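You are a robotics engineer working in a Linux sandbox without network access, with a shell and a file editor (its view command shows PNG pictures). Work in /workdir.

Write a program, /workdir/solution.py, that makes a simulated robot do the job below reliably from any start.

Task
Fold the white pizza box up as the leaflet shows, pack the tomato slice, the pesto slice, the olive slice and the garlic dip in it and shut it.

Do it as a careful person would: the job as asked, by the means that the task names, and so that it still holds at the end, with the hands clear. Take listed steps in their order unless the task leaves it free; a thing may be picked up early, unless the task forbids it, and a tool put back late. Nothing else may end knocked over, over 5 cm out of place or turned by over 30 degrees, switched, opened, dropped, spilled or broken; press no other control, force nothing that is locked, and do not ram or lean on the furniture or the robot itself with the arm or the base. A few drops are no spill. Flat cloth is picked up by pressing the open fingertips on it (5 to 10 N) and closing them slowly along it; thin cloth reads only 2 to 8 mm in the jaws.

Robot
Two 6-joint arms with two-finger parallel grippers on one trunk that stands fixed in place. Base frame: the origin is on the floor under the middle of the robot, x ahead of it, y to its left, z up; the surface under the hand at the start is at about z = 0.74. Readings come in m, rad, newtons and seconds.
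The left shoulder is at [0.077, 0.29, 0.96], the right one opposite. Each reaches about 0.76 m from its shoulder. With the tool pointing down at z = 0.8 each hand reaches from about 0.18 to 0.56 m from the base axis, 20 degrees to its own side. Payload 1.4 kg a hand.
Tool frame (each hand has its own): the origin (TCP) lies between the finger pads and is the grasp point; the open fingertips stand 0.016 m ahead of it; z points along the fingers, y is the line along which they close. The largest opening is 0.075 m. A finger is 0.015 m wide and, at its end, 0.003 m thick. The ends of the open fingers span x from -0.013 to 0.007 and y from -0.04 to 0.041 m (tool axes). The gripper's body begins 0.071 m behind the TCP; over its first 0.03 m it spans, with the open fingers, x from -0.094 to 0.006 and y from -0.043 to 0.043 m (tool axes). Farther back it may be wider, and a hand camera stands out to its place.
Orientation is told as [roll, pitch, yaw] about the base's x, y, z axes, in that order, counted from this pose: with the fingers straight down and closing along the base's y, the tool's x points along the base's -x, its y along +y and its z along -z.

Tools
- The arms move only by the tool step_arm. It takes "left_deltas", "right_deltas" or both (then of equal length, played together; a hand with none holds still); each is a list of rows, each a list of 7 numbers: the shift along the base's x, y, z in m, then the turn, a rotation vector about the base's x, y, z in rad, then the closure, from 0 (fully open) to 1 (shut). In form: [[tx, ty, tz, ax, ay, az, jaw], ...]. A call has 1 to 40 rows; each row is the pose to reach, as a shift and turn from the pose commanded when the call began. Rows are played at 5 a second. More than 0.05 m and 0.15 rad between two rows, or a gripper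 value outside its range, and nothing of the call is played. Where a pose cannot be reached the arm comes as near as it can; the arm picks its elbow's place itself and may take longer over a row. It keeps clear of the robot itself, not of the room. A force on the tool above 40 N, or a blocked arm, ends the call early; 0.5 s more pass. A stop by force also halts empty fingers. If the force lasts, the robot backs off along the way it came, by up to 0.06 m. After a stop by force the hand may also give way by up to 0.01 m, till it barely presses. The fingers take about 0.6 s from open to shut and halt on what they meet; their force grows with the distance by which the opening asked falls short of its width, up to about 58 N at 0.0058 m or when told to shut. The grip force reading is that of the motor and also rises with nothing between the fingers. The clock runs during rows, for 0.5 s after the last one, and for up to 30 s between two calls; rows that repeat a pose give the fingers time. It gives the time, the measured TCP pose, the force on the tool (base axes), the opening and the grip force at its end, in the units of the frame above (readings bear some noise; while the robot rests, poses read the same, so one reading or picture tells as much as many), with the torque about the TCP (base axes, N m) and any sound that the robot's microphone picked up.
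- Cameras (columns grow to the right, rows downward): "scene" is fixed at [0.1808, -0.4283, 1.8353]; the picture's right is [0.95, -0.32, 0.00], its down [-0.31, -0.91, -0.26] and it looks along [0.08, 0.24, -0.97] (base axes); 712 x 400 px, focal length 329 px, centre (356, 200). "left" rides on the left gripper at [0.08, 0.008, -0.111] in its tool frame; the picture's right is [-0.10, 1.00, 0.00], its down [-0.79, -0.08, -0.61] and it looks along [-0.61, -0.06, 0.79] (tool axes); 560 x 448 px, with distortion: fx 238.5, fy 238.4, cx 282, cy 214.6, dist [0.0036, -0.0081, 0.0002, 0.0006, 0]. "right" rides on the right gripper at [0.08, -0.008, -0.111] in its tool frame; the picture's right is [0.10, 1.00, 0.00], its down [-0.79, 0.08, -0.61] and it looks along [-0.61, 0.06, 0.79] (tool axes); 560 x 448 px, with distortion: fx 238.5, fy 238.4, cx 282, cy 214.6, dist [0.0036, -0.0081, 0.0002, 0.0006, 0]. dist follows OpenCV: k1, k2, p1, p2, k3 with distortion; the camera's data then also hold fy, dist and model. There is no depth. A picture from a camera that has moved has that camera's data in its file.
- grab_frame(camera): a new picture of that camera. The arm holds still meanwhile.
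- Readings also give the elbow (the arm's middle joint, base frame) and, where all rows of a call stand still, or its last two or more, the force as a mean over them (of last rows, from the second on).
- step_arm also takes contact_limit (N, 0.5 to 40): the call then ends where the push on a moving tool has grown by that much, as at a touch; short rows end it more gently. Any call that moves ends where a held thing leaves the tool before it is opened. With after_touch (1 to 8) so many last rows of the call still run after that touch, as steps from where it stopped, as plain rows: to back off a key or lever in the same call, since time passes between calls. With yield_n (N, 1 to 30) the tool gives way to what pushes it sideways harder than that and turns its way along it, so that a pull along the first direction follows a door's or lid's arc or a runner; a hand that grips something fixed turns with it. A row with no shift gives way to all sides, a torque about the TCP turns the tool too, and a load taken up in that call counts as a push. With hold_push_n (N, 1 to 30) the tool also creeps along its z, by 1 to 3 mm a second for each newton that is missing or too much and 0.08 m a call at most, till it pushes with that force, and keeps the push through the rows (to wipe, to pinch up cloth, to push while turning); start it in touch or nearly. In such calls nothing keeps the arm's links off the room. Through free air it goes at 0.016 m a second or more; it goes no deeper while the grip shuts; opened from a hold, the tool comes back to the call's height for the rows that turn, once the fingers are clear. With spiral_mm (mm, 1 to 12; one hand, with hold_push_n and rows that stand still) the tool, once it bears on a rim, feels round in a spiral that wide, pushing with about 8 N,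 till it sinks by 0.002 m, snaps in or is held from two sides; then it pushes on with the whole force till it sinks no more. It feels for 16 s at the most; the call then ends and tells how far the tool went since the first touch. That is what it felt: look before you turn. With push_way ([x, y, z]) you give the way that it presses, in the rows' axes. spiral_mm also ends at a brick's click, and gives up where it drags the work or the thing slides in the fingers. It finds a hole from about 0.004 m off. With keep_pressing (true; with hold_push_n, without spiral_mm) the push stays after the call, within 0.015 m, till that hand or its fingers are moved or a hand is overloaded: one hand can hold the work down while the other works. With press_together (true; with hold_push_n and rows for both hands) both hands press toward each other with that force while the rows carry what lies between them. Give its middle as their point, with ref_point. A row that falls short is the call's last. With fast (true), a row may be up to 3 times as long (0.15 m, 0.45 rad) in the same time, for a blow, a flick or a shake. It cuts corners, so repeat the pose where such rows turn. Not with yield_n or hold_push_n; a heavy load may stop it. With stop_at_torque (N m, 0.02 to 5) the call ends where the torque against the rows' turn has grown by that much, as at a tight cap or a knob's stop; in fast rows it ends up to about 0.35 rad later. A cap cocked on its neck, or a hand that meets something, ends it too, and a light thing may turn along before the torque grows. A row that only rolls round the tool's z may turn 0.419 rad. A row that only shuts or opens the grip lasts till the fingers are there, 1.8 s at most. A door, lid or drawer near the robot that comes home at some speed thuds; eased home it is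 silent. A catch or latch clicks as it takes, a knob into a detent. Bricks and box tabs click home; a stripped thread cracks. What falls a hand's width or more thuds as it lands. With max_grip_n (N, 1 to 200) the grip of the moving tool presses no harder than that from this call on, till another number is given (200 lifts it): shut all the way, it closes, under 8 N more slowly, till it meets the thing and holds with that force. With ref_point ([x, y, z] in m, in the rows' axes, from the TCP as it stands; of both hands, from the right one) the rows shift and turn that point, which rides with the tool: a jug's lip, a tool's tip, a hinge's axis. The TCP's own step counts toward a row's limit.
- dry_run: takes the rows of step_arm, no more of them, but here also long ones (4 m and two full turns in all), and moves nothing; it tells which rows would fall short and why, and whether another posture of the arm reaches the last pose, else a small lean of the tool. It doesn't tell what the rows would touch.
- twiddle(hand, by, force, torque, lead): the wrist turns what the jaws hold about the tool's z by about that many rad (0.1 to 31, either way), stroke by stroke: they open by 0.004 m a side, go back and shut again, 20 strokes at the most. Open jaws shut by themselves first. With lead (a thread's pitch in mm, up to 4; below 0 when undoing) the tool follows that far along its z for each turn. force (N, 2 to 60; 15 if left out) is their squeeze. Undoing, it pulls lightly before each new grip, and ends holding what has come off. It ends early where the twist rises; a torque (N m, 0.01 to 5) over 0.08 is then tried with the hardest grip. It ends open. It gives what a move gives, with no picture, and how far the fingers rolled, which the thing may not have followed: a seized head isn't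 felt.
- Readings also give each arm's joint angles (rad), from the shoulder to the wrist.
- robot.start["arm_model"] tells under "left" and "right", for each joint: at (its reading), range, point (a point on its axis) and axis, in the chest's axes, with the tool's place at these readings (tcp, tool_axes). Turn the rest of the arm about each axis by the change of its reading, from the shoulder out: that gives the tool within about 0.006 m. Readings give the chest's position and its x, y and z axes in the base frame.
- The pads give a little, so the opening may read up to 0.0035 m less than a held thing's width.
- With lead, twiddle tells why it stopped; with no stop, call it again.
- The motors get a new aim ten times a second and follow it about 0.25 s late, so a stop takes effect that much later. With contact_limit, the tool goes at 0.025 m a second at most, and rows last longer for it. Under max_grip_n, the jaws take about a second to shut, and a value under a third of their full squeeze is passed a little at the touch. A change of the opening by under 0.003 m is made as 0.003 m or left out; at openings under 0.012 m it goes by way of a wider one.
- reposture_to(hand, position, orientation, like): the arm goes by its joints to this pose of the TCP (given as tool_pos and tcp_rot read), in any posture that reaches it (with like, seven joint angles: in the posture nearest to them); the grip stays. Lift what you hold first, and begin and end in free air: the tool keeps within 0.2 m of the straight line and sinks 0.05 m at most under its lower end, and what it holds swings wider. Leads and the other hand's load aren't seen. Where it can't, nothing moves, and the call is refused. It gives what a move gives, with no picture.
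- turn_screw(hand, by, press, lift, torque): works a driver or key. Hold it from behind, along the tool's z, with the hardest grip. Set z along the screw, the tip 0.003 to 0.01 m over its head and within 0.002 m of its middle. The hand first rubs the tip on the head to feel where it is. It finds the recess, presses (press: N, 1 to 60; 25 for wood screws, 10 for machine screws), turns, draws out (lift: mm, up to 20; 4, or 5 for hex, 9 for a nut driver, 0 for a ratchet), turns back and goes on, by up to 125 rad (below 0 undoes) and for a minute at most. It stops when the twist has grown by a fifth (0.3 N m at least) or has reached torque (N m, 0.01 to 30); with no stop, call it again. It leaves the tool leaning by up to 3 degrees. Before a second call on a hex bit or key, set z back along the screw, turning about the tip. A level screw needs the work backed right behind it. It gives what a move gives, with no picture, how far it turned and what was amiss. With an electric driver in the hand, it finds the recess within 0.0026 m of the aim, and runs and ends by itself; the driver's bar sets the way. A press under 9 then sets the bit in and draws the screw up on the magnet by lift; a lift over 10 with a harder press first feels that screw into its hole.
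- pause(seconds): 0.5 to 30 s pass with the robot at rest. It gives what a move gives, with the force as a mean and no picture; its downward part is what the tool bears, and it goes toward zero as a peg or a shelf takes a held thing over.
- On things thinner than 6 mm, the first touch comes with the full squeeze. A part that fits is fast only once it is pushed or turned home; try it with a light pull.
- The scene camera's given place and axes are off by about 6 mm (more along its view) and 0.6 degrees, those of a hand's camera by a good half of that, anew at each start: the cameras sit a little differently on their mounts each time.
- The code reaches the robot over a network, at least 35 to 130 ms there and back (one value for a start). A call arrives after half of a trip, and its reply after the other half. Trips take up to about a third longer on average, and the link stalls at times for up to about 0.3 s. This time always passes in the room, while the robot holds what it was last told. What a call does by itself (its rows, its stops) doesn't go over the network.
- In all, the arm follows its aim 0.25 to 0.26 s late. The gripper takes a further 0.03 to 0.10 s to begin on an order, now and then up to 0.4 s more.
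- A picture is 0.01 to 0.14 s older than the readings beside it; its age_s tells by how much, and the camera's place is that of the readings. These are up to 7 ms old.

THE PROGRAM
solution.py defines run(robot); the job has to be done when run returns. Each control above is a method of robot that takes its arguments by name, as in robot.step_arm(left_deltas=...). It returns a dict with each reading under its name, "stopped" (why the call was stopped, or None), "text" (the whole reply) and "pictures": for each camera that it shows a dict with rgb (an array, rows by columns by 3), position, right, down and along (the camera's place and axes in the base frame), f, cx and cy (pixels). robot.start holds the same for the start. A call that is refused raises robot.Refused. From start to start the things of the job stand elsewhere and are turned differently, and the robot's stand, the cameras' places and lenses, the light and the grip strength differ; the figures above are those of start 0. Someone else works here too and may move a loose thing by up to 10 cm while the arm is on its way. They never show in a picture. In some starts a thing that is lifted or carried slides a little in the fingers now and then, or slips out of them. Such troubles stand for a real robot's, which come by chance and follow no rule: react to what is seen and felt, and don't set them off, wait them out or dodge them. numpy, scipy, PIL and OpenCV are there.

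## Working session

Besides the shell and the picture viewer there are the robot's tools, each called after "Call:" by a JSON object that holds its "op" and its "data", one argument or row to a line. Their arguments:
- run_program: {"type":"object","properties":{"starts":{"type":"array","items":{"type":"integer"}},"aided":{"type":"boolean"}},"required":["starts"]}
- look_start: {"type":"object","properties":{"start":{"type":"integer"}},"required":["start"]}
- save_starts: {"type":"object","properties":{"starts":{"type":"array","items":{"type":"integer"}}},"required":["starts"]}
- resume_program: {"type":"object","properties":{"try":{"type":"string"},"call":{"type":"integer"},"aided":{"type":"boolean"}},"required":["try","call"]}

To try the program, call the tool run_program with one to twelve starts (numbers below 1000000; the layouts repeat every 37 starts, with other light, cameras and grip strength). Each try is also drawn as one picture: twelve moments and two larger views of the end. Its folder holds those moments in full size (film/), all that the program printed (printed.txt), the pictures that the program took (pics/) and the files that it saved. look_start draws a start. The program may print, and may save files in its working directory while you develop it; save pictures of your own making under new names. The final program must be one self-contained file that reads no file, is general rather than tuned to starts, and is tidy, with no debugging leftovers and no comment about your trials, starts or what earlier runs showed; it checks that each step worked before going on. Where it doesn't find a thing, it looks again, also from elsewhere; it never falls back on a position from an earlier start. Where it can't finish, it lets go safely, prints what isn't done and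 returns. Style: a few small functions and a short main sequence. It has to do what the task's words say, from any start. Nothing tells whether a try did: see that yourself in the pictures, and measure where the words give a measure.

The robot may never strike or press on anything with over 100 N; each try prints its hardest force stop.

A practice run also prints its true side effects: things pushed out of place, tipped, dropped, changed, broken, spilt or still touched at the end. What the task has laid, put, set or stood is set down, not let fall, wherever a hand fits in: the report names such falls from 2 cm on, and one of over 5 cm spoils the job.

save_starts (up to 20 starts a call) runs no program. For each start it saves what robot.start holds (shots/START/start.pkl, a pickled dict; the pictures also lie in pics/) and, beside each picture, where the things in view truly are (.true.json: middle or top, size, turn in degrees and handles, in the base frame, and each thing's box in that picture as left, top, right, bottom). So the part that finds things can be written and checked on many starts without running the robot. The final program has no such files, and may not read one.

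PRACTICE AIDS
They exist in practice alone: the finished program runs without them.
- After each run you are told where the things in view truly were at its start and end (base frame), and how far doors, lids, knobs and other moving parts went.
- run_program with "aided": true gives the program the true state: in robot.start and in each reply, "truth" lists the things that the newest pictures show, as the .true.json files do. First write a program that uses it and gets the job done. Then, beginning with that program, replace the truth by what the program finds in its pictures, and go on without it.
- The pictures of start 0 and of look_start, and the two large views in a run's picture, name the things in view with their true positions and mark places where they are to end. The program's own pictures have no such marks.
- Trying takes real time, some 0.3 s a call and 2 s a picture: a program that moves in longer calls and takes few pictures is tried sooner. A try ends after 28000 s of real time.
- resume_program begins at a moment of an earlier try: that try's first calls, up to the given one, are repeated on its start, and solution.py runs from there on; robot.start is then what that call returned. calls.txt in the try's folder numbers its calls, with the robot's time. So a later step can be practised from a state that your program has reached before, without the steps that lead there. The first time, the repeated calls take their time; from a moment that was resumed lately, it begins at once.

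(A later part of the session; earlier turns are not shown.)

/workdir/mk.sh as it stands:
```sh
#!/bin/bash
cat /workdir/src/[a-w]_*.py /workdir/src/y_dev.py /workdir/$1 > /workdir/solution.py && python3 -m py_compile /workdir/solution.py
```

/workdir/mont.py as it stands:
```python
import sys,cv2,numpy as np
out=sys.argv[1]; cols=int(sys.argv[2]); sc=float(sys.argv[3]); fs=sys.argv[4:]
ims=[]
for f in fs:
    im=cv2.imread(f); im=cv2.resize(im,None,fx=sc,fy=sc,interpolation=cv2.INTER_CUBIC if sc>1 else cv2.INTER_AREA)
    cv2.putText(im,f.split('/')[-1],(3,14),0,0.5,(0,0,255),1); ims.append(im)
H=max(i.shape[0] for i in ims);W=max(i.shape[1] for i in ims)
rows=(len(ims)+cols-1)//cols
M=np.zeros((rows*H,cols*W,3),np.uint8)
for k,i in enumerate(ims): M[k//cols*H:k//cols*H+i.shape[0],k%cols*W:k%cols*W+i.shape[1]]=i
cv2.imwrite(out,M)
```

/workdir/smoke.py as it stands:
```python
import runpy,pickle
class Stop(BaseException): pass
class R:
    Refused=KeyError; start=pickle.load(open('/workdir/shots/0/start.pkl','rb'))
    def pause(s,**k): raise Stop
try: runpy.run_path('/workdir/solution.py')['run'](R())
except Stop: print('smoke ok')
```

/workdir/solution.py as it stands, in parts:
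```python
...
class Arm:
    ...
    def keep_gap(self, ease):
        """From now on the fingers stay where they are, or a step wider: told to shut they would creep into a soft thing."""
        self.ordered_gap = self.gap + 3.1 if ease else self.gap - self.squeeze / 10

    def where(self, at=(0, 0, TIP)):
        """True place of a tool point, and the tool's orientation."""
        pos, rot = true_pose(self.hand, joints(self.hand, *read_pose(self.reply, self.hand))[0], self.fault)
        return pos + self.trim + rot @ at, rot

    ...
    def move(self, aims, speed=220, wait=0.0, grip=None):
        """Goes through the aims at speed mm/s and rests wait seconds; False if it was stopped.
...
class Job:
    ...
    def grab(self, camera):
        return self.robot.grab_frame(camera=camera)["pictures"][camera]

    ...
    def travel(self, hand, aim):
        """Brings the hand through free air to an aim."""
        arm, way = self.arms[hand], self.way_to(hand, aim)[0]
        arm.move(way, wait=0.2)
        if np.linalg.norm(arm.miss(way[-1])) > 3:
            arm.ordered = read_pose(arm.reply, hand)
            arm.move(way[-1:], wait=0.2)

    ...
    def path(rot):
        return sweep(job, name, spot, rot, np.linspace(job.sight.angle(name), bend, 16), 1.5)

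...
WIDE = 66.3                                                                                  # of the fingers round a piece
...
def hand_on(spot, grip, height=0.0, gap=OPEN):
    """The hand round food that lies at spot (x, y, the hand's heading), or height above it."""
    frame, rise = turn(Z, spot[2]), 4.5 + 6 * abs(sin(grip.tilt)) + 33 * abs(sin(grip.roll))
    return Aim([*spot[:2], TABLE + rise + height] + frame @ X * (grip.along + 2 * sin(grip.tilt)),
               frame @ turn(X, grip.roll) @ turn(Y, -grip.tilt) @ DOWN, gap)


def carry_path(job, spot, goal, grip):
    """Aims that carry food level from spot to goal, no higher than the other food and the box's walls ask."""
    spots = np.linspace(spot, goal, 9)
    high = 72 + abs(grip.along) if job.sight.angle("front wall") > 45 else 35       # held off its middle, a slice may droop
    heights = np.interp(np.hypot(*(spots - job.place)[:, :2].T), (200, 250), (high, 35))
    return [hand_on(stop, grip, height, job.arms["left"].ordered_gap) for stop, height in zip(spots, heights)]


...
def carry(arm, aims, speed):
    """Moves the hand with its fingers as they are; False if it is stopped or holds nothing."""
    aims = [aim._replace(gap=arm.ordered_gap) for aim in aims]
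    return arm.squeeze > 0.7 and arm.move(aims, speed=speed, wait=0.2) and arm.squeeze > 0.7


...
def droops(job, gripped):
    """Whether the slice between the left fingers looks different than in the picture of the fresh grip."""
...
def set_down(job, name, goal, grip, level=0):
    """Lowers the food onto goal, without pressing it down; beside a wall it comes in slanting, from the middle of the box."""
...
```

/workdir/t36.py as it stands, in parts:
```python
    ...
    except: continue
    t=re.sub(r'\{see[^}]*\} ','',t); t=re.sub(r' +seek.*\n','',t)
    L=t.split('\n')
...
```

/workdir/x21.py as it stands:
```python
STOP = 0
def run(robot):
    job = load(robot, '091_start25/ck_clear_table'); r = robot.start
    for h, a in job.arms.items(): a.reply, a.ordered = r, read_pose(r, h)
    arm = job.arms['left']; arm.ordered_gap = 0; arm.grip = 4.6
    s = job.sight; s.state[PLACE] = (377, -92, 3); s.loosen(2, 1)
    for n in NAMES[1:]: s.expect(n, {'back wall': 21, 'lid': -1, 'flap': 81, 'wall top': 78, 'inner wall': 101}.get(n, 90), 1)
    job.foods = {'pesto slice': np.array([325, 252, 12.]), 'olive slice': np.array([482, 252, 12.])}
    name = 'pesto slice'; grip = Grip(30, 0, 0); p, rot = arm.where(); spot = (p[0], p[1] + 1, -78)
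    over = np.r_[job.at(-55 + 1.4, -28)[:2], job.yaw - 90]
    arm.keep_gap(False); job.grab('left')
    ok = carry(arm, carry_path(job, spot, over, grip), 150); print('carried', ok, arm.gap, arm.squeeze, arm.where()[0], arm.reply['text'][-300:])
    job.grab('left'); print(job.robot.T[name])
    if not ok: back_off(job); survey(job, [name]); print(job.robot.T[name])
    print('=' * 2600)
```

Call:
{"op": "resume_program", "data": {
  "try": "090_start25",
  "call": 686,
  "aided": true
}}

```text
start 25: the program ran to its end; ended at 1727 s after 12 calls; force stops 0; side effects: order slice2 was dropped, not set down; pesto slice was let fall 6 cm into its place; olive slice was let fall 4 cm into its place; picture: runs/095_start25/film.png
truly, at the start (base frame, m): white pizza box middle [0.355, -0.214, 0.741], turned -179.0 degrees; tomato slice middle [0.233, 0.076, 0.749], turned -18.0 degrees; white pizza box inside top [0.355, -0.216, 0.743], turned -179.0 degrees; pesto slice middle [0.42, 0.182, 0.749], turned -128.0 degrees; olive slice middle [0.503, 0.031, 0.749], turned -111.0 degrees; garlic dip middle [0.606, 0.141, 0.751], turned 11.0 degrees; white pizza box inner wall middle [0.352, -0.032, 0.741], turned to -0.0 degrees (shut 90.0, open 0.0); white pizza box wall top middle [0.353, -0.061, 0.741], turned to -0.0 degrees (shut 90.0, open 0.0); white pizza box right side middle [0.237, -0.216, 0.741], turned to 0.0 degrees (shut 90.0, open 0.0); white pizza box front wall middle [0.353, -0.091, 0.741], turned to -0.0 degrees (shut 90.0, open 0.0); white pizza box right front ear middle [0.235, -0.093, 0.741], turned to -0.0 degrees (shut 90.0, open 0.0); white pizza box right back ear middle [0.238, -0.338, 0.741], turned to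 0.0 degrees (shut 90.0, open 0.0); white pizza box left front ear middle [0.471, -0.09, 0.741], turned to -0.0 degrees (shut 90.0, open 0.0); white pizza box back wall middle [0.356, -0.338, 0.741], turned to -0.0 degrees (shut 90.0, open 0.0); white pizza box left side middle [0.473, -0.213, 0.741], turned to 0.0 degrees (shut 90.0, open 0.0); white pizza box left back ear middle [0.474, -0.335, 0.741], turned to 0.0 degrees (shut 90.0, open 0.0)
truly, at the end (base frame, m): white pizza box middle [0.377, -0.092, 0.741], turned -177.0 degrees; tomato slice middle [0.431, -0.12, 0.752], turned 3.0 degrees; white pizza box inside top [0.377, -0.094, 0.743], turned -177.0 degrees; pesto slice middle [0.325, 0.249, 0.749], turned -168.0 degrees; olive slice middle [0.488, 0.249, 0.749], turned -168.0 degrees; garlic dip middle [0.383, -0.161, 0.754], turned -26.0 degrees; white pizza box lid flap middle [0.391, -0.405, 0.845], turned to 81.0 degrees (shut 90.0, open 0.0); white pizza box right lid wing middle [0.301, -0.324, 0.813], turned to 92.8 degrees (shut 90.0, open 0.0); white pizza box lid middle [0.387, -0.324, 0.792], turned to -1.5 degrees (shut 90.0, open 0.0); white pizza box left lid wing middle [0.476, -0.316, 0.813], turned to 85.9 degrees (shut 90.0, open 0.0); white pizza box wall top middle [0.373, 0.002, 0.795], turned to 77.8 degrees (shut 90.0, open 0.0); white pizza box front wall middle [0.373, 0.005, 0.768], turned to 89.6 degrees (shut 90.0, open 0.0); white pizza box inner wall middle [0.373, -0.002, 0.77], turned to 101.2 degrees (shut 90.0, open 0.0); white pizza box right back ear middle [0.318, -0.187, 0.769], turned to 91.4 degrees (shut 90.0, open 0.0); white pizza box back wall middle [0.382, -0.213, 0.751], turned to 21.4 degrees (shut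 90.0, open 0.0); white pizza box left back ear middle [0.444, -0.182, 0.769], turned to 90.8 degrees (shut 90.0, open 0.0)
truly, parts that move: white pizza box inner wall turns from 90 (shut) to 0 (open) degrees: -0 at the start, -0 to 101.2 on the way, 101.2 at the end; white pizza box wall top turns from 90 (shut) to 0 (open) degrees: -0 at the start, -0 to 77.8 on the way, 77.8 at the end; white pizza box right side turns from 90 (shut) to 0 (open) degrees: 0 at the start, 0 to 0 on the way, 0 at the end; white pizza box front wall turns from 90 (shut) to 0 (open) degrees: -0 at the start, -0 to 89.6 on the way, 89.6 at the end; white pizza box right front ear turns from 90 (shut) to 0 (open) degrees: -0 at the start, -0 to -0 on the way, -0 at the end; white pizza box right back ear turns from 90 (shut) to 0 (open) degrees: 0 at the start, 0 to 91.4 on the way, 91.4 at the end; white pizza box left front ear turns from 90 (shut) to 0 (open) degrees: -0 at the start, -0 to -0 on the way, -0 at the end; white pizza box back wall turns from 90 (shut) to 0 (open) degrees: -0 at the start, -0 to 21.4 on the way, 21.4 at the end
===================================================================================================================================================================================================================================================================================================================================================================================================================================================================================================================================================================================================================================================================================================================================================================================================================================================================================================================================================================================================================================================================================================================================================================================================================================================================================================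================================================================================================================================================================================================================================================================================================================================================================================================================================================================================================================================================================================================================================================================================================================================================================================================================================================================================================================================================================================================================================================================================================================================================================================================================================================================================================
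```

```bash
cd /workdir && grep -v "^====" runs/095_start25/printed.txt | cut -c1-400
```

```text
{'name': 'pesto slice', 'centre': [0.325, 0.249, 0.824], 'size': [0.05, 0.115, 0.018], 'yaw': -168.0, 'tilt': 1, 'foot_top_z': [0.815, 0.833]} 43.2 2.9
{'name': 'pesto slice', 'centre': [0.325, 0.249, 0.749], 'size': [0.05, 0.115, 0.018], 'yaw': -168.0, 'tilt': 0, 'foot_top_z': [0.74, 0.758]} None
{'name': 'olive slice', 'centre': [0.488, 0.249, 0.802], 'size': [0.05, 0.115, 0.018], 'yaw': -168.0, 'tilt': 0, 'foot_top_z': [0.793, 0.811]} 41.6 4.6
{'name': 'olive slice', 'centre': [0.488, 0.249, 0.749], 'size': [0.05, 0.115, 0.018], 'yaw': -168.0, 'tilt': 0, 'foot_top_z': [0.74, 0.758]} None
```

```bash
cd /workdir && ls runs/093_start25/film runs/094_start25/film runs/095_start25/film | tr '\n' ' '; grep -l "down [0-9.]*/0\.[0-6]" runs/0[6-8]*/printed.txt; grep -h -B1 "down [0-9.]*/0\.[0-6]" runs/0[6-8]*/printed.txt | sed -E 's/\{see[^}]*\} //g' | cut -c1-250
```

```text
runs/093_start25/film: 00_1706s.png 01_1706s.png 02_1706s.png 03_1706s.png 04_1706s.png 05_1706s.png 06_1717s.png 07_1717s.png 08_1717s.png 09_1717s.png 10_1717s.png 11_1717s.png  runs/094_start25/film: 00_1706s.png 01_1706s.png 02_1706s.png 03_1706s.png 04_1706s.png 05_1706s.png 06_1754s.png 07_1754s.png 08_1754s.png 09_1754s.png 10_1754s.png 11_1754s.png  runs/095_start25/film: 00_1706s.png 01_1706s.png 02_1706s.png 03_1706s.png 04_1706s.png 05_1706s.png 06_1727s.png 07_1727s.png 08_1727s.png 09_1727s.png 10_1727s.png 11_1727s.png runs/075_start13/printed.txt
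runs/076_start13/printed.txt
runs/076_start14/printed.txt
runs/076_start18/printed.txt
pes G3.5 42.8/3.9 ¦ G4.5 42.8/3.7 ¦ up 42.8/4.0 w50 t1 z80 ¦ swing 42.8/3.4 w50 t1 z82 ¦ down 42.8/3.1 w50 t0 z9 ¦ off 57.7/0.0 w50 t0 z9 ¦ 
oli 8 0 G 0.0/0.1 w50 t1 z6 ¦ up 0.0/0.0 w50 t0 z7 ¦ down 0.0/0.1 w50 t0 z6 ¦ off 58.2/0.1 w50 t0 z7 ¦ 
--
none
tom (15, 15, -8) 41.5 7 [! 119  9 (left hand): LEFT] G 39.8/5.3 ¦ up 42.6/0.1 w50 t0 z9 ¦ down 42.3/0.1 ¦ off 58.4/0.1 w50 t1 z8 ¦ 
--
gar (30, 0, 0) 41.5 9 G 50.3/7.0 ¦ up 50.3/6.7 w51 t0 z71 ¦ down 50.3/6.5 ¦ off 58.2/0.0 w51 t0 z11 ¦ 
oli (15, 0, 8) 41.5 7 [! 184  9 (left hand): LEFT] G 41.7/1.4 ¦ up 41.4/0.1 w50 t0 z9 ¦ down 41.4/0.1 ¦ off 58.3/0.0 w50 t0 z8 ¦ 
tom (15, 15, -8) 41.5 7 [! 197  10 (left hand): LEFT] G 41.3/0.2 ¦ up 41.3/0.0 w50 t0 z9 ¦ down 41.3/0.1 ¦ off 58.3/0.1 w50 t0 z8 ¦ 
--
oli (30, -24, 0) 41.5 7 G 40.6/1.2 ¦ up 40.6/1.6 w50 t39 z43 ¦ down 40.6/1.4 ¦ off 57.4/0.0 w50 t0 z8 ¦ 
tom (30, 0, 0) 41.5 7 G 41.1/0.5 ¦ up 40.9/0.2 w50 t0 z8 ¦ down 40.9/0.3 ¦ off 58.0/0.1 w50 t0 z5 ¦ 
--
oli (30, -24, 0) 41.5 7 [! 105  10 (left hand): LEFT] G 40.3/3.8 ¦ up 40.3/4.2 w50 t1 z68 ¦ down 40.3/4.1 ¦ off 58.4/0.1 w50 t0 z9 ¦ 
tom (30, -24, 0) 41.5 200 G 41.2/1.1 ¦ up 40.9/0.1 w50 t0 z9 ¦ down 40.9/0.0 ¦ off 58.0/0.1 w50 t1 z9 ¦ 
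--
oli (15, 0, 8) 41.5 7 [! 165  11 (left hand): LEFT] G 41.6/3.8 ¦ up 41.6/2.6 w50 t7 z66 ¦ down 41.6/3.1 ¦ off 57.5/0.0 w50 t0 z9 ¦ 
tom (15, 15, -8) 41.5 7 G 40.3/1.3 ¦ up 40.1/0.0 w50 t1 z9 ¦ down 39.9/0.2 ¦ off 58.0/0.0 w50 t2 z6 ¦ 
```

```bash
cd /workdir && python3 - <<'E'
s=open('x21.py').read()
i=s.index("    ok = carry(")
s=s[:i]+'''    path = [a._replace(gap=arm.ordered_gap) for a in carry_path(job, spot, over, grip)]
    for part in (path[:4], path[4:5], path[5:6], path[6:7], path[7:]):
        arm.move(part, speed=150); job.grab('left'); t = job.robot.T[name]
        print(arm.reply['time'], round(arm.gap, 1), arm.squeeze, arm.where()[0], arm.force, t['centre'], t['tilt'], t['foot_top_z'], arm.reply.get('heard'))
    print('=' * 2600)
'''
open('x23.py','w').write(s)
E
./mk.sh x23.py; python3 -m py_compile solution.py
```

```text
(no output)
```

Call:
{"op": "resume_program", "data": {
  "try": "090_start25",
  "call": 686,
  "aided": true
}}

```text
start 25: the program ran to its end; ended at 1718 s after 11 calls; force stops 0; side effects: order slice2 is still touched; picture: runs/096_start25/film.png
truly, at the start (base frame, m): white pizza box middle [0.355, -0.214, 0.741], turned -179.0 degrees; tomato slice middle [0.233, 0.076, 0.749], turned -18.0 degrees; white pizza box inside top [0.355, -0.216, 0.743], turned -179.0 degrees; pesto slice middle [0.42, 0.182, 0.749], turned -128.0 degrees; olive slice middle [0.503, 0.031, 0.749], turned -111.0 degrees; garlic dip middle [0.606, 0.141, 0.751], turned 11.0 degrees; white pizza box inner wall middle [0.352, -0.032, 0.741], turned to -0.0 degrees (shut 90.0, open 0.0); white pizza box wall top middle [0.353, -0.061, 0.741], turned to -0.0 degrees (shut 90.0, open 0.0); white pizza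 box right side middle [0.237, -0.216, 0.741], turned to 0.0 degrees (shut 90.0, open 0.0); white pizza box front wall middle [0.353, -0.091, 0.741], turned to -0.0 degrees (shut 90.0, open 0.0); white pizza box right front ear middle [0.235, -0.093, 0.741], turned to -0.0 degrees (shut 90.0, open 0.0); white pizza box right back ear middle [0.238, -0.338, 0.741], turned to 0.0 degrees (shut 90.0, open 0.0); white pizza box left front ear middle [0.471, -0.09, 0.741], turned to -0.0 degrees (shut 90.0, open 0.0); white pizza box back wall middle [0.356, -0.338, 0.741], turned to -0.0 degrees (shut 90.0, open 0.0); white pizza box left side middle [0.473, -0.213, 0.741], turned to 0.0 degrees (shut 90.0, open 0.0); white pizza box left back ear middle [0.474, -0.335, 0.741], turned to 0.0 degrees (shut 90.0, open 0.0)
truly, at the end (base frame, m): white pizza box middle [0.377, -0.092, 0.741], turned -177.0 degrees; tomato slice middle [0.431, -0.12, 0.752], turned 3.0 degrees; white pizza box inside top [0.377, -0.094, 0.743], turned -177.0 degrees; pesto slice middle [0.325, -0.124, 0.827], turned -178.0 degrees; garlic dip middle [0.383, -0.161, 0.754], turned -26.0 degrees; white pizza box right side middle [0.285, -0.096, 0.768], turned to 88.6 degrees (shut 90.0, open 0.0); white pizza box right back ear middle [0.318, -0.187, 0.769], turned to 91.4 degrees (shut 90.0, open 0.0); white pizza box wall top middle [0.373, 0.002, 0.795], turned to 77.8 degrees (shut 90.0, open 0.0); white pizza box inner wall middle [0.373, -0.002, 0.77], turned to 101.2 degrees (shut 90.0, open 0.0); white pizza box back wall middle [0.382, -0.213, 0.751], turned to 21.4 degrees (shut 90.0, open 0.0); white pizza box front wall middle [0.373, 0.005, 0.768], turned to 89.6 degrees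 (shut 90.0, open 0.0); white pizza box left back ear middle [0.444, -0.182, 0.769], turned to 90.8 degrees (shut 90.0, open 0.0); white pizza box lid flap middle [0.391, -0.405, 0.845], turned to 81.0 degrees (shut 90.0, open 0.0); white pizza box left side middle [0.469, -0.088, 0.768], turned to 88.6 degrees (shut 90.0, open 0.0); white pizza box right lid wing middle [0.301, -0.324, 0.813], turned to 92.8 degrees (shut 90.0, open 0.0); white pizza box lid middle [0.387, -0.324, 0.792], turned to -1.5 degrees (shut 90.0, open 0.0)
truly, parts that move: white pizza box inner wall turns from 90 (shut) to 0 (open) degrees: -0 at the start, -0 to 101.2 on the way, 101.2 at the end; white pizza box wall top turns from 90 (shut) to 0 (open) degrees: -0 at the start, -0 to 77.8 on the way, 77.8 at the end; white pizza box right side turns from 90 (shut) to 0 (open) degrees: 0 at the start, 0 to 88.6 on the way, 88.6 at the end; white pizza box front wall turns from 90 (shut) to 0 (open) degrees: -0 at the start, -0 to 89.6 on the way, 89.6 at the end; white pizza box right front ear turns from 90 (shut) to 0 (open) degrees: -0 at the start, -0 to -0 on the way, -0 at the end; white pizza box right back ear turns from 90 (shut) to 0 (open) degrees: 0 at the start, 0 to 91.4 on the way, 91.4 at the end; white pizza box left front ear turns from 90 (shut) to 0 (open) degrees: -0 at the start, -0 to -0 on the way, -0 at the end; white pizza box back wall turns from 90 (shut) to 0 (open) degrees: -0 at the start, -0 to 21.4 on the way, 21.4 at the end
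================================================================================================================================================================================================================================================================================================================================================================================================================================================================================================================================================================================================================================================================================================================================================================================================================================================================================================================================================================================================================================================================================================================================================================================================================================================================================================================================================================================================================================================================================================================================================================================================================================================================================================================================================================================================================================================================================================================================================================================================================================================================================================================================================================================================================================================================================================================================================================================================================================================================================================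===================================================================================================
```

```bash
cd /workdir && grep -v "^====" runs/096_start25/printed.txt | cut -c1-400; python3 mont.py v/m.png 3 0.8 runs/096_start25/pics/*_left.png
```

```text
1713.1 43.2 2.5 [318.5 111.3 811. ] [-0.6  0.2 -2. ] [0.323, 0.108, 0.816] 1 [0.807, 0.826] None
1714.2 43.2 2.9 [320.8  67.5 818.8] [-1.1  1.  -0.2] [0.325, 0.065, 0.825] 1 [0.815, 0.834] None
1715.3 43.2 3.4 [321.9  19.9 817.7] [-2.3  0.5 -0.5] [0.325, 0.017, 0.824] 1 [0.814, 0.833] None
1716.4 43.2 2.7 [323.2 -28.6 819.8] [-1.6  2.3 -0.5] [0.327, -0.031, 0.826] 1 [0.817, 0.836] None
1717.9 43.2 3.4 [ 322.6 -121.4  820.3] [-2.1  2.  -0.2] [0.325, -0.124, 0.827] 0 [0.818, 0.836] None
```

View /workdir/v/m.png

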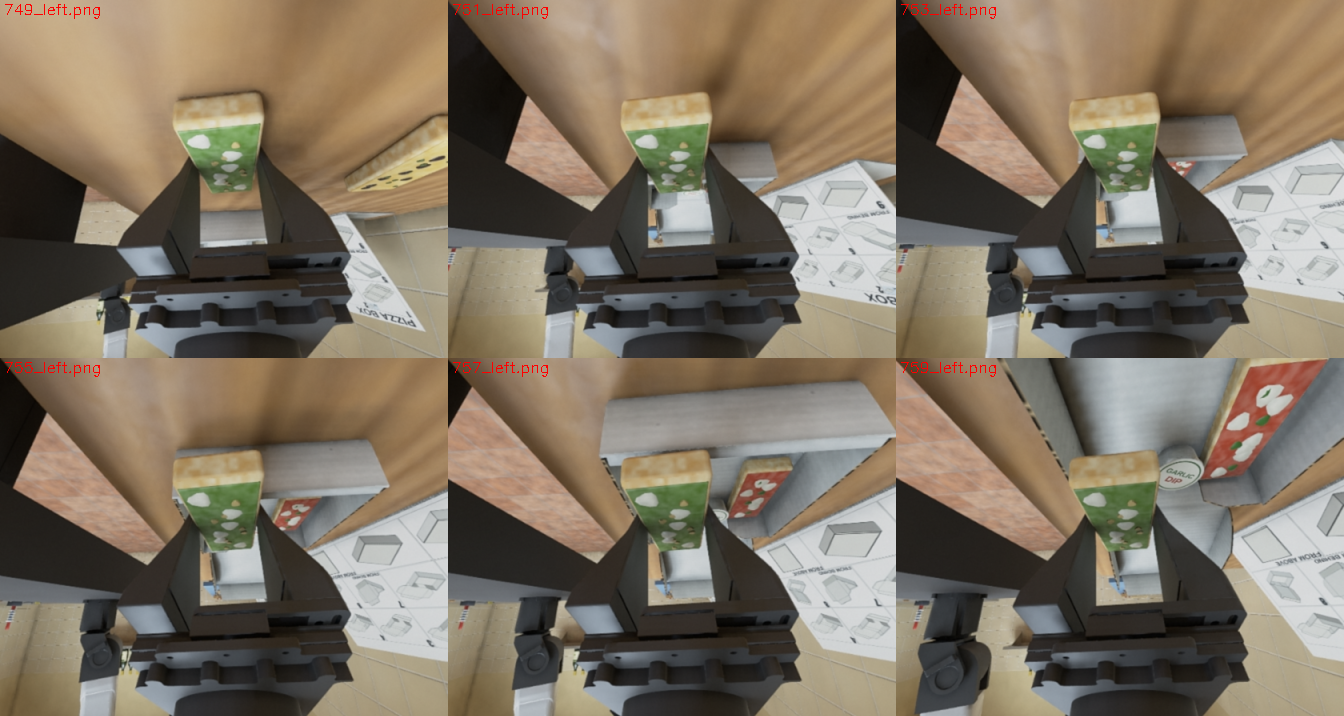

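```bash
cd /workdir && python3 - <<'E'
s=open('x21.py').read()
i=s.index("    ok = carry(")
s=s[:i]+'''    path = [a._replace(gap=arm.ordered_gap) for a in carry_path(job, spot, over, grip)]
    y0 = path[3].point[1]
    path = path[:4] + [a._replace(point=np.array([a.point[0] + 47 * (i + 1) * 0.8, y0 + 28 * (1 if i % 2 == 0 else 0), a.point[2]])) for i, a in enumerate(path[4:])]
    for part in (path,):
        arm.move(part, speed=150, wait=0.2); job.grab('left'); t = job.robot.T[name]
        print(arm.reply['time'], round(arm.gap, 1), arm.squeeze, arm.where()[0], arm.force, t['centre'], t['tilt'], t['foot_top_z'], arm.reply.get('heard'))
    print('=' * 2600)
'''
open('x23.py','w').write(s)
E
./mk.sh x23.py; python3 -m py_compile solution.py
```

```text
(no output)
```

Call:
{"op": "resume_program", "data": {
  "try": "090_start25",
  "call": 686,
  "aided": true
}}

```text
start 25: the program ran to its end; ended at 1715 s after 3 calls; force stops 0; side effects: order slice2 is still touched; picture: runs/097_start25/film.png
truly, at the start (base frame, m): white pizza box middle [0.355, -0.214, 0.741], turned -179.0 degrees; tomato slice middle [0.233, 0.076, 0.749], turned -18.0 degrees; white pizza box inside top [0.355, -0.216, 0.743], turned -179.0 degrees; pesto slice middle [0.42, 0.182, 0.749], turned -128.0 degrees; olive slice middle [0.503, 0.031, 0.749], turned -111.0 degrees; garlic dip middle [0.606, 0.141, 0.751], turned 11.0 degrees; white pizza box inner wall middle [0.352, -0.032, 0.741], turned to -0.0 degrees (shut 90.0, open 0.0); white pizza box wall top middle [0.353, -0.061, 0.741], turned to -0.0 degrees (shut 90.0, open 0.0); white pizza box right side middle [0.237, -0.216, 0.741], turned to 0.0 degrees (shut 90.0, open 0.0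); white pizza box front wall middle [0.353, -0.091, 0.741], turned to -0.0 degrees (shut 90.0, open 0.0); white pizza box right front ear middle [0.235, -0.093, 0.741], turned to -0.0 degrees (shut 90.0, open 0.0); white pizza box right back ear middle [0.238, -0.338, 0.741], turned to 0.0 degrees (shut 90.0, open 0.0); white pizza box left front ear middle [0.471, -0.09, 0.741], turned to -0.0 degrees (shut 90.0, open 0.0); white pizza box back wall middle [0.356, -0.338, 0.741], turned to -0.0 degrees (shut 90.0, open 0.0); white pizza box left side middle [0.473, -0.213, 0.741], turned to 0.0 degrees (shut 90.0, open 0.0); white pizza box left back ear middle [0.474, -0.335, 0.741], turned to 0.0 degrees (shut 90.0, open 0.0)
truly, at the end (base frame, m): white pizza box middle [0.377, -0.092, 0.741], turned -177.0 degrees; tomato slice middle [0.431, -0.12, 0.752], turned 3.0 degrees; white pizza box inside top [0.377, -0.094, 0.743], turned -177.0 degrees; pesto slice middle [0.518, 0.138, 0.825], turned -177.0 degrees; olive slice middle [0.484, 0.248, 0.749], turned -168.0 degrees; garlic dip middle [0.383, -0.161, 0.754], turned -26.0 degrees; white pizza box lid flap middle [0.391, -0.405, 0.845], turned to 81.0 degrees (shut 90.0, open 0.0); white pizza box right lid wing middle [0.301, -0.324, 0.813], turned to 92.8 degrees (shut 90.0, open 0.0); white pizza box wall top middle [0.373, 0.002, 0.795], turned to 77.8 degrees (shut 90.0, open 0.0); white pizza box lid middle [0.387, -0.324, 0.792], turned to -1.5 degrees (shut 90.0, open 0.0); white pizza box front wall middle [0.373, 0.005, 0.768], turned to 89.6 degrees (shut 90.0, open 0.0); white pizza box inner wall middle [0.373, -0.002, 0.77], turned to 101.2 degrees (shut 90.0, open 0.0); white pizza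 box left side middle [0.469, -0.088, 0.768], turned to 88.6 degrees (shut 90.0, open 0.0); white pizza box left lid wing middle [0.476, -0.316, 0.813], turned to 85.9 degrees (shut 90.0, open 0.0); white pizza box right back ear middle [0.318, -0.187, 0.769], turned to 91.4 degrees (shut 90.0, open 0.0); white pizza box back wall middle [0.382, -0.213, 0.751], turned to 21.4 degrees (shut 90.0, open 0.0)
truly, parts that move: white pizza box inner wall turns from 90 (shut) to 0 (open) degrees: -0 at the start, -0 to 101.2 on the way, 101.2 at the end; white pizza box wall top turns from 90 (shut) to 0 (open) degrees: -0 at the start, -0 to 77.8 on the way, 77.8 at the end; white pizza box right side turns from 90 (shut) to 0 (open) degrees: 0 at the start, 0 to 0 on the way, 0 at the end; white pizza box front wall turns from 90 (shut) to 0 (open) degrees: -0 at the start, -0 to 89.6 on the way, 89.6 at the end; white pizza box right front ear turns from 90 (shut) to 0 (open) degrees: -0 at the start, -0 to -0 on the way, -0 at the end; white pizza box right back ear turns from 90 (shut) to 0 (open) degrees: 0 at the start, 0 to 91.4 on the way, 91.4 at the end; white pizza box left front ear turns from 90 (shut) to 0 (open) degrees: -0 at the start, -0 to -0 on the way, -0 at the end; white pizza box back wall turns from 90 (shut) to 0 (open) degrees: -0 at the start, -0 to 21.4 on the way, 21.4 at the end
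================================================================================================================================================================================================================================================================================================================================================================================================================================================================================================================================================================================================================================================================================================================================================================================================================================================================================================================================================================================================================================================================================================================================================================================================================================================================================================================================================================================================================================================================================================================================================================================================================================================================================================================================================================================================================================================================================================================================================================================================================================================================================================================================================================================================================================================================================================================================================================================================================================================================================================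===================================================================================================
```

```bash
cd /workdir && grep -v "^====" runs/097_start25/printed.txt | cut -c1-400
```

```text
1715.3 43.2 2.6 [512.8 141.2 817.8] [-2.3  0.5 -0.9] [0.518, 0.138, 0.825] 1 [0.815, 0.834] None
```

```bash
cd /workdir && python3 - <<'E'
s=open('x21.py').read()
i=s.index("    arm.keep_gap(False); job.grab")
s=s[:i]+'''    arm.keep_gap(False); ends = [np.array([345., 95, -85]), np.array([350., 340, -85])]; spot = np.array(spot)
    for k in range(16):
        g0 = job.grab('left'); goal = ends[k % 2]
        path = [hand_on(p, grip, h, arm.ordered_gap) for p, h in zip(np.linspace(spot, goal, 6), (35, 50, 72, 72, 72, 72))]
        arm.move(path, speed=150, wait=0.2); d = droops(job, g0); t = job.robot.T[name]
        print(k, arm.reply['time'], round(arm.gap, 1), arm.squeeze, np.array(t['centre']) * 1000 - arm.where()[0], t['tilt'], t['foot_top_z'], arm.reply.get('heard'))
        set_down(job, name, goal, grip); job.grab('left'); t = job.robot.T[name]
        spot = np.array([t['centre'][0] * 1000 - 4, t['centre'][1] * 1000 + 3, (t['yaw'] + 90 + 170) % 180 - 170])
        job.travel('left', hand_on(spot, grip, 40))
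        arm.move([hand_on(spot, grip, height, WIDE) for height in (21, 0)], speed=60, wait=0.2)
        arm.move([hand_on(spot, grip, 0, 0)], wait=2.4, grip=4.6); arm.keep_gap(False)
    print('=' * 2600)
'''
open('x23.py','w').write(s)
E
./mk.sh x23.py; python3 -m py_compile solution.py
```

```text
(no output)
```

Call:
{"op": "resume_program", "data": {
  "try": "090_start25",
  "call": 686,
  "aided": true
}}

```text
start 25: the program ran to its end; ended at 1982 s after 184 calls; force stops 0; side effects: order slice2 is still touched; picture: runs/098_start25/film.png
truly, at the start (base frame, m): white pizza box middle [0.355, -0.214, 0.741], turned -179.0 degrees; tomato slice middle [0.233, 0.076, 0.749], turned -18.0 degrees; white pizza box inside top [0.355, -0.216, 0.743], turned -179.0 degrees; pesto slice middle [0.42, 0.182, 0.749], turned -128.0 degrees; olive slice middle [0.503, 0.031, 0.749], turned -111.0 degrees; garlic dip middle [0.606, 0.141, 0.751], turned 11.0 degrees; white pizza box inner wall middle [0.352, -0.032, 0.741], turned to -0.0 degrees (shut 90.0, open 0.0); white pizza box wall top middle [0.353, -0.061, 0.741], turned to -0.0 degrees (shut 90.0, open 0.0); white pizza box right side middle [0.237, -0.216, 0.741], turned to 0.0 degrees (shut 90.0, open 0.0); white pizza box front wall middle [0.353, -0.091, 0.741], turned to -0.0 degrees (shut 90.0, open 0.0); white pizza box right front ear middle [0.235, -0.093, 0.741], turned to -0.0 degrees (shut 90.0, open 0.0); white pizza box right back ear middle [0.238, -0.338, 0.741], turned to 0.0 degrees (shut 90.0, open 0.0); white pizza box left front ear middle [0.471, -0.09, 0.741], turned to -0.0 degrees (shut 90.0, open 0.0); white pizza box back wall middle [0.356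, -0.338, 0.741], turned to -0.0 degrees (shut 90.0, open 0.0); white pizza box left side middle [0.473, -0.213, 0.741], turned to 0.0 degrees (shut 90.0, open 0.0); white pizza box left back ear middle [0.474, -0.335, 0.741], turned to 0.0 degrees (shut 90.0, open 0.0)
truly, at the end (base frame, m): white pizza box middle [0.377, -0.092, 0.741], turned -177.0 degrees; tomato slice middle [0.431, -0.12, 0.752], turned 3.0 degrees; white pizza box inside top [0.377, -0.094, 0.743], turned -177.0 degrees; pesto slice middle [0.364, 0.337, 0.749], turned -175.0 degrees; olive slice middle [0.484, 0.248, 0.749], turned -168.0 degrees; garlic dip middle [0.383, -0.161, 0.754], turned -26.0 degrees; white pizza box lid flap middle [0.391, -0.405, 0.845], turned to 81.0 degrees (shut 90.0, open 0.0); white pizza box right lid wing middle [0.301, -0.324, 0.813], turned to 92.8 degrees (shut 90.0, open 0.0); white pizza box lid middle [0.387, -0.324, 0.792], turned to -1.5 degrees (shut 90.0, open 0.0); white pizza box left lid wing middle [0.476, -0.316, 0.813], turned to 85.9 degrees (shut 90.0, open 0.0); white pizza box right back ear middle [0.318, -0.187, 0.769], turned to 91.4 degrees (shut 90.0, open 0.0); white pizza box back wall middle [0.382, -0.213, 0.751], turned to 21.4 degrees (shut 90.0, open 0.0); white pizza box left back ear middle [0.444, -0.182, 0.769], turned to 90.8 degrees (shut 90.0, open 0.0); white pizza box front wall middle [0.373, 0.005, 0.768], turned to 89.6 degrees (shut 90.0, open 0.0); white pizza box wall top middle [0.373, 0.002, 0.795], turned to 77.8 degrees (shut 90.0, open 0.0); white pizza box inner wall middle [0.373, -0.002, 0.77], turned to 101.2 degrees (shut 90.0, open 0.0)
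truly, parts that move: white pizza box inner wall turns from 90 (shut) to 0 (open) degrees: -0 at the start, -0 to 101.2 on the way, 101.2 at the end; white pizza box wall top turns from 90 (shut) to 0 (open) degrees: -0 at the start, -0 to 77.8 on the way, 77.8 at the end; white pizza box right side turns from 90 (shut) to 0 (open) degrees: 0 at the start, 0 to 88.6 on the way, 88.6 at the end; white pizza box front wall turns from 90 (shut) to 0 (open) degrees: -0 at the start, -0 to 89.6 on the way, 89.6 at the end; white pizza box right front ear turns from 90 (shut) to 0 (open) degrees: -0 at the start, -0 to -0 on the way, -0 at the end; white pizza box right back ear turns from 90 (shut) to 0 (open) degrees: 0 at the start, 0 to 91.4 on the way, 91.4 at the end; white pizza box left front ear turns from 90 (shut) to 0 (open) degrees: -0 at the start, -0 to -0 on the way, -0 at the end; white pizza box back wall turns from 90 (shut) to 0 (open) degrees: -0 at the start, -0 to 21.4 on the way, 21.4 at the end
=========================================================================================================================================================================================================================================================================================================================================================================================================================================================================================================================================================================================================================================================================================================================================================================================================================================================================================================================================================================================================================================================================================================================================================================================================================================================================================================================================================================================================================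==========================================================================================================================================================================================================================================================================================================================================================================================================================================================================================================================================================================================================================================================================================================================================================================================================================================================================================================================================================================================================================================================================================================================================================================
```

```bash
cd /workdir && grep -v "^====" runs/098_start25/printed.txt | cut -c1-200
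```

```text
alike 0.90 0 1714.1 43.2 2.6 [ 4.6 -3.1  5.9] 1 [0.816, 0.835] None
down 43.2/2.6 alike 0.95 1 1731.0 41.6 4.8 [ 7.7 -1.2  2.1] 1 [0.811, 0.83] None
down 41.6/4.8 alike 0.96 2 1747.1 41.6 5.1 [ 3.9 -2.1  1. ] 1 [0.808, 0.827] None
down 41.6/5.4 alike 0.96 3 1763.7 40.2 6.6 [ 7.5 -1.7  1.3] 1 [0.811, 0.83] None
down 40.2/6.5 alike 0.95 4 1780.0 43.2 3.1 [ 3.8 -2.4  2.3] 1 [0.811, 0.83] None
down 43.2/3.1 alike 0.94 5 1797.6 43.2 2.9 [7.8 0.7 0.8] 1 [0.814, 0.833] None
down 43.2/2.9 alike 0.95 6 1815.1 43.2 3.5 [ 3.7 -1.   0.2] 1 [0.812, 0.831] None
down 43.2/3.3 alike 0.95 7 1832.5 43.2 2.9 [ 8.6 -5.2 -1.5] 0 [0.813, 0.832] None
down 43.2/3.2 alike 0.95 8 1850.0 41.6 4.6 [ 3.4 -1.8  1.2] 1 [0.81, 0.829] None
down 41.6/5.4 alike 0.96 9 1866.6 42.9 3.2 [ 7.4 -1.7  1.7] 1 [0.812, 0.831] None
down 42.9/3.7 alike 0.95 10 1883.1 42.9 3.5 [ 4.1 -0.3  0.9] 1 [0.811, 0.831] None
down 42.9/3.9 alike 0.93 11 1900.4 43.2 2.9 [ 7.6 -3.8  0.8] 1 [0.81, 0.83] None
down 43.2/3.1 alike 0.94 12 1916.5 43.2 2.9 [ 4.5 -2.9  2.4] 1 [0.812, 0.831] None
down 43.2/3.4 alike 0.95 13 1933.9 42.4 3.6 [ 7.5 -1.6  3.4] 1 [0.811, 0.83] None
down 42.4/3.4 alike 0.95 14 1951.0 40.8 5.8 [ 4.4 -1.5  0.1] 1 [0.81, 0.828] None
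down 40.8/5.9 alike 0.94 15 1969.0 41.6 5.1 [ 8.3 -0.9  4.2] 1 [0.811, 0.83] None
down 41.6/5.2 ==========================================================================================================================================================================================
```

```bash
cd /workdir && python3 - <<'E'
s=open('x21.py').read()
i=s.index("    ok = carry(")
s=s[:i]+'''    path = [a._replace(gap=arm.ordered_gap) for a in carry_path(job, spot, over, grip)]
    for part in (path[:7],):
        arm.move(part, speed=150); job.grab('left'); t = job.robot.T[name]
        print(arm.reply['time'], round(arm.gap, 1), arm.squeeze, arm.where()[0], arm.force, t['centre'], t['tilt'], t['foot_top_z'], arm.reply.get('heard'))
    print('=' * 2600)
'''
open('x23.py','w').write(s)
E
./mk.sh x23.py; python3 -m py_compile solution.py
```

```text
(no output)
```

Call:
{"op": "resume_program", "data": {
  "try": "090_start25",
  "call": 686,
  "aided": true
}}

```text
start 25: the program ran to its end; ended at 1714 s after 3 calls; force stops 0; side effects: order slice2 is still touched; picture: runs/099_start25/film.png
truly, at the start (base frame, m): white pizza box middle [0.355, -0.214, 0.741], turned -179.0 degrees; tomato slice middle [0.233, 0.076, 0.749], turned -18.0 degrees; white pizza box inside top [0.355, -0.216, 0.743], turned -179.0 degrees; pesto slice middle [0.42, 0.182, 0.749], turned -128.0 degrees; olive slice middle [0.503, 0.031, 0.749], turned -111.0 degrees; garlic dip middle [0.606, 0.141, 0.751], turned 11.0 degrees; white pizza box inner wall middle [0.352, -0.032, 0.741], turned to -0.0 degrees (shut 90.0, open 0.0); white pizza box wall top middle [0.353, -0.061, 0.741], turned to -0.0 degrees (shut 90.0, open 0.0); white pizza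 box right side middle [0.237, -0.216, 0.741], turned to 0.0 degrees (shut 90.0, open 0.0); white pizza box front wall middle [0.353, -0.091, 0.741], turned to -0.0 degrees (shut 90.0, open 0.0); white pizza box right front ear middle [0.235, -0.093, 0.741], turned to -0.0 degrees (shut 90.0, open 0.0); white pizza box right back ear middle [0.238, -0.338, 0.741], turned to 0.0 degrees (shut 90.0, open 0.0); white pizza box left front ear middle [0.471, -0.09, 0.741], turned to -0.0 degrees (shut 90.0, open 0.0); white pizza box back wall middle [0.356, -0.338, 0.741], turned to -0.0 degrees (shut 90.0, open 0.0); white pizza box left side middle [0.473, -0.213, 0.741], turned to 0.0 degrees (shut 90.0, open 0.0); white pizza box left back ear middle [0.474, -0.335, 0.741], turned to 0.0 degrees (shut 90.0, open 0.0)
truly, at the end (base frame, m): white pizza box middle [0.377, -0.092, 0.741], turned -177.0 degrees; tomato slice middle [0.431, -0.12, 0.752], turned 3.0 degrees; white pizza box inside top [0.377, -0.094, 0.743], turned -177.0 degrees; pesto slice middle [0.326, -0.033, 0.827], turned -176.0 degrees; olive slice middle [0.484, 0.248, 0.749], turned -168.0 degrees; garlic dip middle [0.383, -0.161, 0.754], turned -26.0 degrees; white pizza box wall top middle [0.373, 0.002, 0.795], turned to 77.8 degrees (shut 90.0, open 0.0); white pizza box inner wall middle [0.373, -0.002, 0.77], turned to 101.2 degrees (shut 90.0, open 0.0); white pizza box front wall middle [0.373, 0.005, 0.768], turned to 89.6 degrees (shut 90.0, open 0.0); white pizza box right side middle [0.285, -0.096, 0.768], turned to 88.6 degrees (shut 90.0, open 0.0); white pizza box lid flap middle [0.391, -0.405, 0.845], turned to 81.0 degrees (shut 90.0, open 0.0); white pizza box right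 lid wing middle [0.301, -0.324, 0.813], turned to 92.8 degrees (shut 90.0, open 0.0); white pizza box left side middle [0.469, -0.088, 0.768], turned to 88.6 degrees (shut 90.0, open 0.0); white pizza box right back ear middle [0.318, -0.187, 0.769], turned to 91.4 degrees (shut 90.0, open 0.0); white pizza box left back ear middle [0.444, -0.182, 0.769], turned to 90.8 degrees (shut 90.0, open 0.0); white pizza box lid middle [0.387, -0.324, 0.792], turned to -1.5 degrees (shut 90.0, open 0.0)
truly, parts that move: white pizza box inner wall turns from 90 (shut) to 0 (open) degrees: -0 at the start, -0 to 101.2 on the way, 101.2 at the end; white pizza box wall top turns from 90 (shut) to 0 (open) degrees: -0 at the start, -0 to 77.8 on the way, 77.8 at the end; white pizza box right side turns from 90 (shut) to 0 (open) degrees: 0 at the start, 0 to 88.6 on the way, 88.6 at the end; white pizza box front wall turns from 90 (shut) to 0 (open) degrees: -0 at the start, -0 to 89.6 on the way, 89.6 at the end; white pizza box right front ear turns from 90 (shut) to 0 (open) degrees: -0 at the start, -0 to -0 on the way, -0 at the end; white pizza box right back ear turns from 90 (shut) to 0 (open) degrees: 0 at the start, 0 to 91.4 on the way, 91.4 at the end; white pizza box left front ear turns from 90 (shut) to 0 (open) degrees: -0 at the start, -0 to -0 on the way, -0 at the end; white pizza box back wall turns from 90 (shut) to 0 (open) degrees: -0 at the start, -0 to 21.4 on the way, 21.4 at the end
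================================================================================================================================================================================================================================================================================================================================================================================================================================================================================================================================================================================================================================================================================================================================================================================================================================================================================================================================================================================================================================================================================================================================================================================================================================================================================================================================================================================================================================================================================================================================================================================================================================================================================================================================================================================================================================================================================================================================================================================================================================================================================================================================================================================================================================================================================================================================================================================================================================================================================================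===================================================================================================
```

```bash
cd /workdir && grep -v "^====" runs/099_start25/printed.txt | cut -c1-400; python3 mont.py v/m.png 2 1 runs/099_start25/pics/*_left.png
```

```text
1714.3 43.2 2.6 [322.6 -29.5 821.2] [-2.1  1.9 -0.8] [0.326, -0.032, 0.827] 1 [0.818, 0.837] None
```

```bash
cd /workdir && sed -i 's/^H1, H2 = .*/H1, H2 = 84, 125/' x22.py && ./mk.sh x22.py; python3 smoke.py
```

```text
smoke ok
```

Call:
{"op": "resume_program", "data": {
  "try": "090_start25",
  "call": 686,
  "aided": true
}}

```text
start 25: the program ran to its end; ended at 1728 s after 12 calls; force stops 0; side effects: order slice3 was dropped, not set down; order slice2 was dropped, not set down; pesto slice was let fall 7 cm into its place; olive slice was let fall 11 cm into its place; picture: runs/100_start25/film.png
truly, at the start (base frame, m): white pizza box middle [0.355, -0.214, 0.741], turned -179.0 degrees; tomato slice middle [0.233, 0.076, 0.749], turned -18.0 degrees; white pizza box inside top [0.355, -0.216, 0.743], turned -179.0 degrees; pesto slice middle [0.42, 0.182, 0.749], turned -128.0 degrees; olive slice middle [0.503, 0.031, 0.749], turned -111.0 degrees; garlic dip middle [0.606, 0.141, 0.751], turned 11.0 degrees; white pizza box inner wall middle [0.352, -0.032, 0.741], turned to -0.0 degrees (shut 90.0, open 0.0); white pizza box wall top middle [0.353, -0.061, 0.741], turned to -0.0 degrees (shut 90.0, open 0.0); white pizza box right side middle [0.237, -0.216, 0.741], turned to 0.0 degrees (shut 90.0, open 0.0); white pizza box front wall middle [0.353, -0.091, 0.741], turned to -0.0 degrees (shut 90.0, open 0.0); white pizza box right front ear middle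 [0.235, -0.093, 0.741], turned to -0.0 degrees (shut 90.0, open 0.0); white pizza box right back ear middle [0.238, -0.338, 0.741], turned to 0.0 degrees (shut 90.0, open 0.0); white pizza box left front ear middle [0.471, -0.09, 0.741], turned to -0.0 degrees (shut 90.0, open 0.0); white pizza box back wall middle [0.356, -0.338, 0.741], turned to -0.0 degrees (shut 90.0, open 0.0); white pizza box left side middle [0.473, -0.213, 0.741], turned to 0.0 degrees (shut 90.0, open 0.0); white pizza box left back ear middle [0.474, -0.335, 0.741], turned to 0.0 degrees (shut 90.0, open 0.0)
truly, at the end (base frame, m): white pizza box middle [0.377, -0.092, 0.741], turned -177.0 degrees; tomato slice middle [0.431, -0.12, 0.752], turned 3.0 degrees; white pizza box inside top [0.377, -0.094, 0.743], turned -177.0 degrees; pesto slice middle [0.325, 0.249, 0.749], turned -168.0 degrees; olive slice middle [0.488, 0.248, 0.749], turned -168.0 degrees; garlic dip middle [0.383, -0.161, 0.754], turned -26.0 degrees; white pizza box lid flap middle [0.391, -0.405, 0.845], turned to 81.0 degrees (shut 90.0, open 0.0); white pizza box right lid wing middle [0.301, -0.324, 0.813], turned to 92.8 degrees (shut 90.0, open 0.0); white pizza box lid middle [0.387, -0.324, 0.792], turned to -1.5 degrees (shut 90.0, open 0.0); white pizza box left lid wing middle [0.476, -0.316, 0.813], turned to 85.9 degrees (shut 90.0, open 0.0); white pizza box right back ear middle [0.318, -0.187, 0.769], turned to 91.4 degrees (shut 90.0, open 0.0); white pizza box wall top middle [0.373, 0.002, 0.795], turned to 77.8 degrees (shut 90.0, open 0.0); white pizza box back wall middle [0.382, -0.213, 0.751], turned to 21.4 degrees (shut 90.0, open 0.0); white pizza box front wall middle [0.373, 0.005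, 0.768], turned to 89.6 degrees (shut 90.0, open 0.0); white pizza box inner wall middle [0.373, -0.002, 0.77], turned to 101.2 degrees (shut 90.0, open 0.0); white pizza box left back ear middle [0.444, -0.182, 0.769], turned to 90.8 degrees (shut 90.0, open 0.0)
truly, parts that move: white pizza box inner wall turns from 90 (shut) to 0 (open) degrees: -0 at the start, -0 to 101.2 on the way, 101.2 at the end; white pizza box wall top turns from 90 (shut) to 0 (open) degrees: -0 at the start, -0 to 77.8 on the way, 77.8 at the end; white pizza box right side turns from 90 (shut) to 0 (open) degrees: 0 at the start, 0 to 0 on the way, 0 at the end; white pizza box front wall turns from 90 (shut) to 0 (open) degrees: -0 at the start, -0 to 89.6 on the way, 89.6 at the end; white pizza box right front ear turns from 90 (shut) to 0 (open) degrees: -0 at the start, -0 to -0 on the way, -0 at the end; white pizza box right back ear turns from 90 (shut) to 0 (open) degrees: 0 at the start, 0 to 91.4 on the way, 91.4 at the end; white pizza box left front ear turns from 90 (shut) to 0 (open) degrees: -0 at the start, -0 to -0 on the way, -0 at the end; white pizza box back wall turns from 90 (shut) to 0 (open) degrees: -0 at the start, -0 to 21.4 on the way, 21.4 at the end
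================================================================================================================================================================================================================================================================================================================================================================================================================================================================================================================================================================================================================================================================================================================================================================================================================================================================================================================================================================================================================================================================================================================================================================================================================================================================================================================================================================================================================================================================================================================================================================================================================================================================================================================================================================================================================================================================================================================================================================================================================================================================================================================================================================================================================================================================================================================================================================================================================================================================================================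===================================================================================================
```

```bash
cd /workdir && grep -v "^====" runs/100_start25/printed.txt | cut -c1-400
```

```text
{'name': 'pesto slice', 'centre': [0.325, 0.248, 0.837], 'size': [0.05, 0.115, 0.018], 'yaw': -168.0, 'tilt': 0, 'foot_top_z': [0.827, 0.846]} 43.2 3.0
{'name': 'pesto slice', 'centre': [0.325, 0.249, 0.749], 'size': [0.05, 0.115, 0.018], 'yaw': -168.0, 'tilt': 0, 'foot_top_z': [0.74, 0.758]} None
{'name': 'olive slice', 'centre': [0.488, 0.248, 0.871], 'size': [0.05, 0.115, 0.018], 'yaw': -168.0, 'tilt': 0, 'foot_top_z': [0.862, 0.88]} 41.0 5.7
[! 103  heard: thud] {'name': 'olive slice', 'centre': [0.488, 0.248, 0.749], 'size': [0.05, 0.115, 0.018], 'yaw': -168.0, 'tilt': 0, 'foot_top_z': [0.74, 0.758]} thud
```

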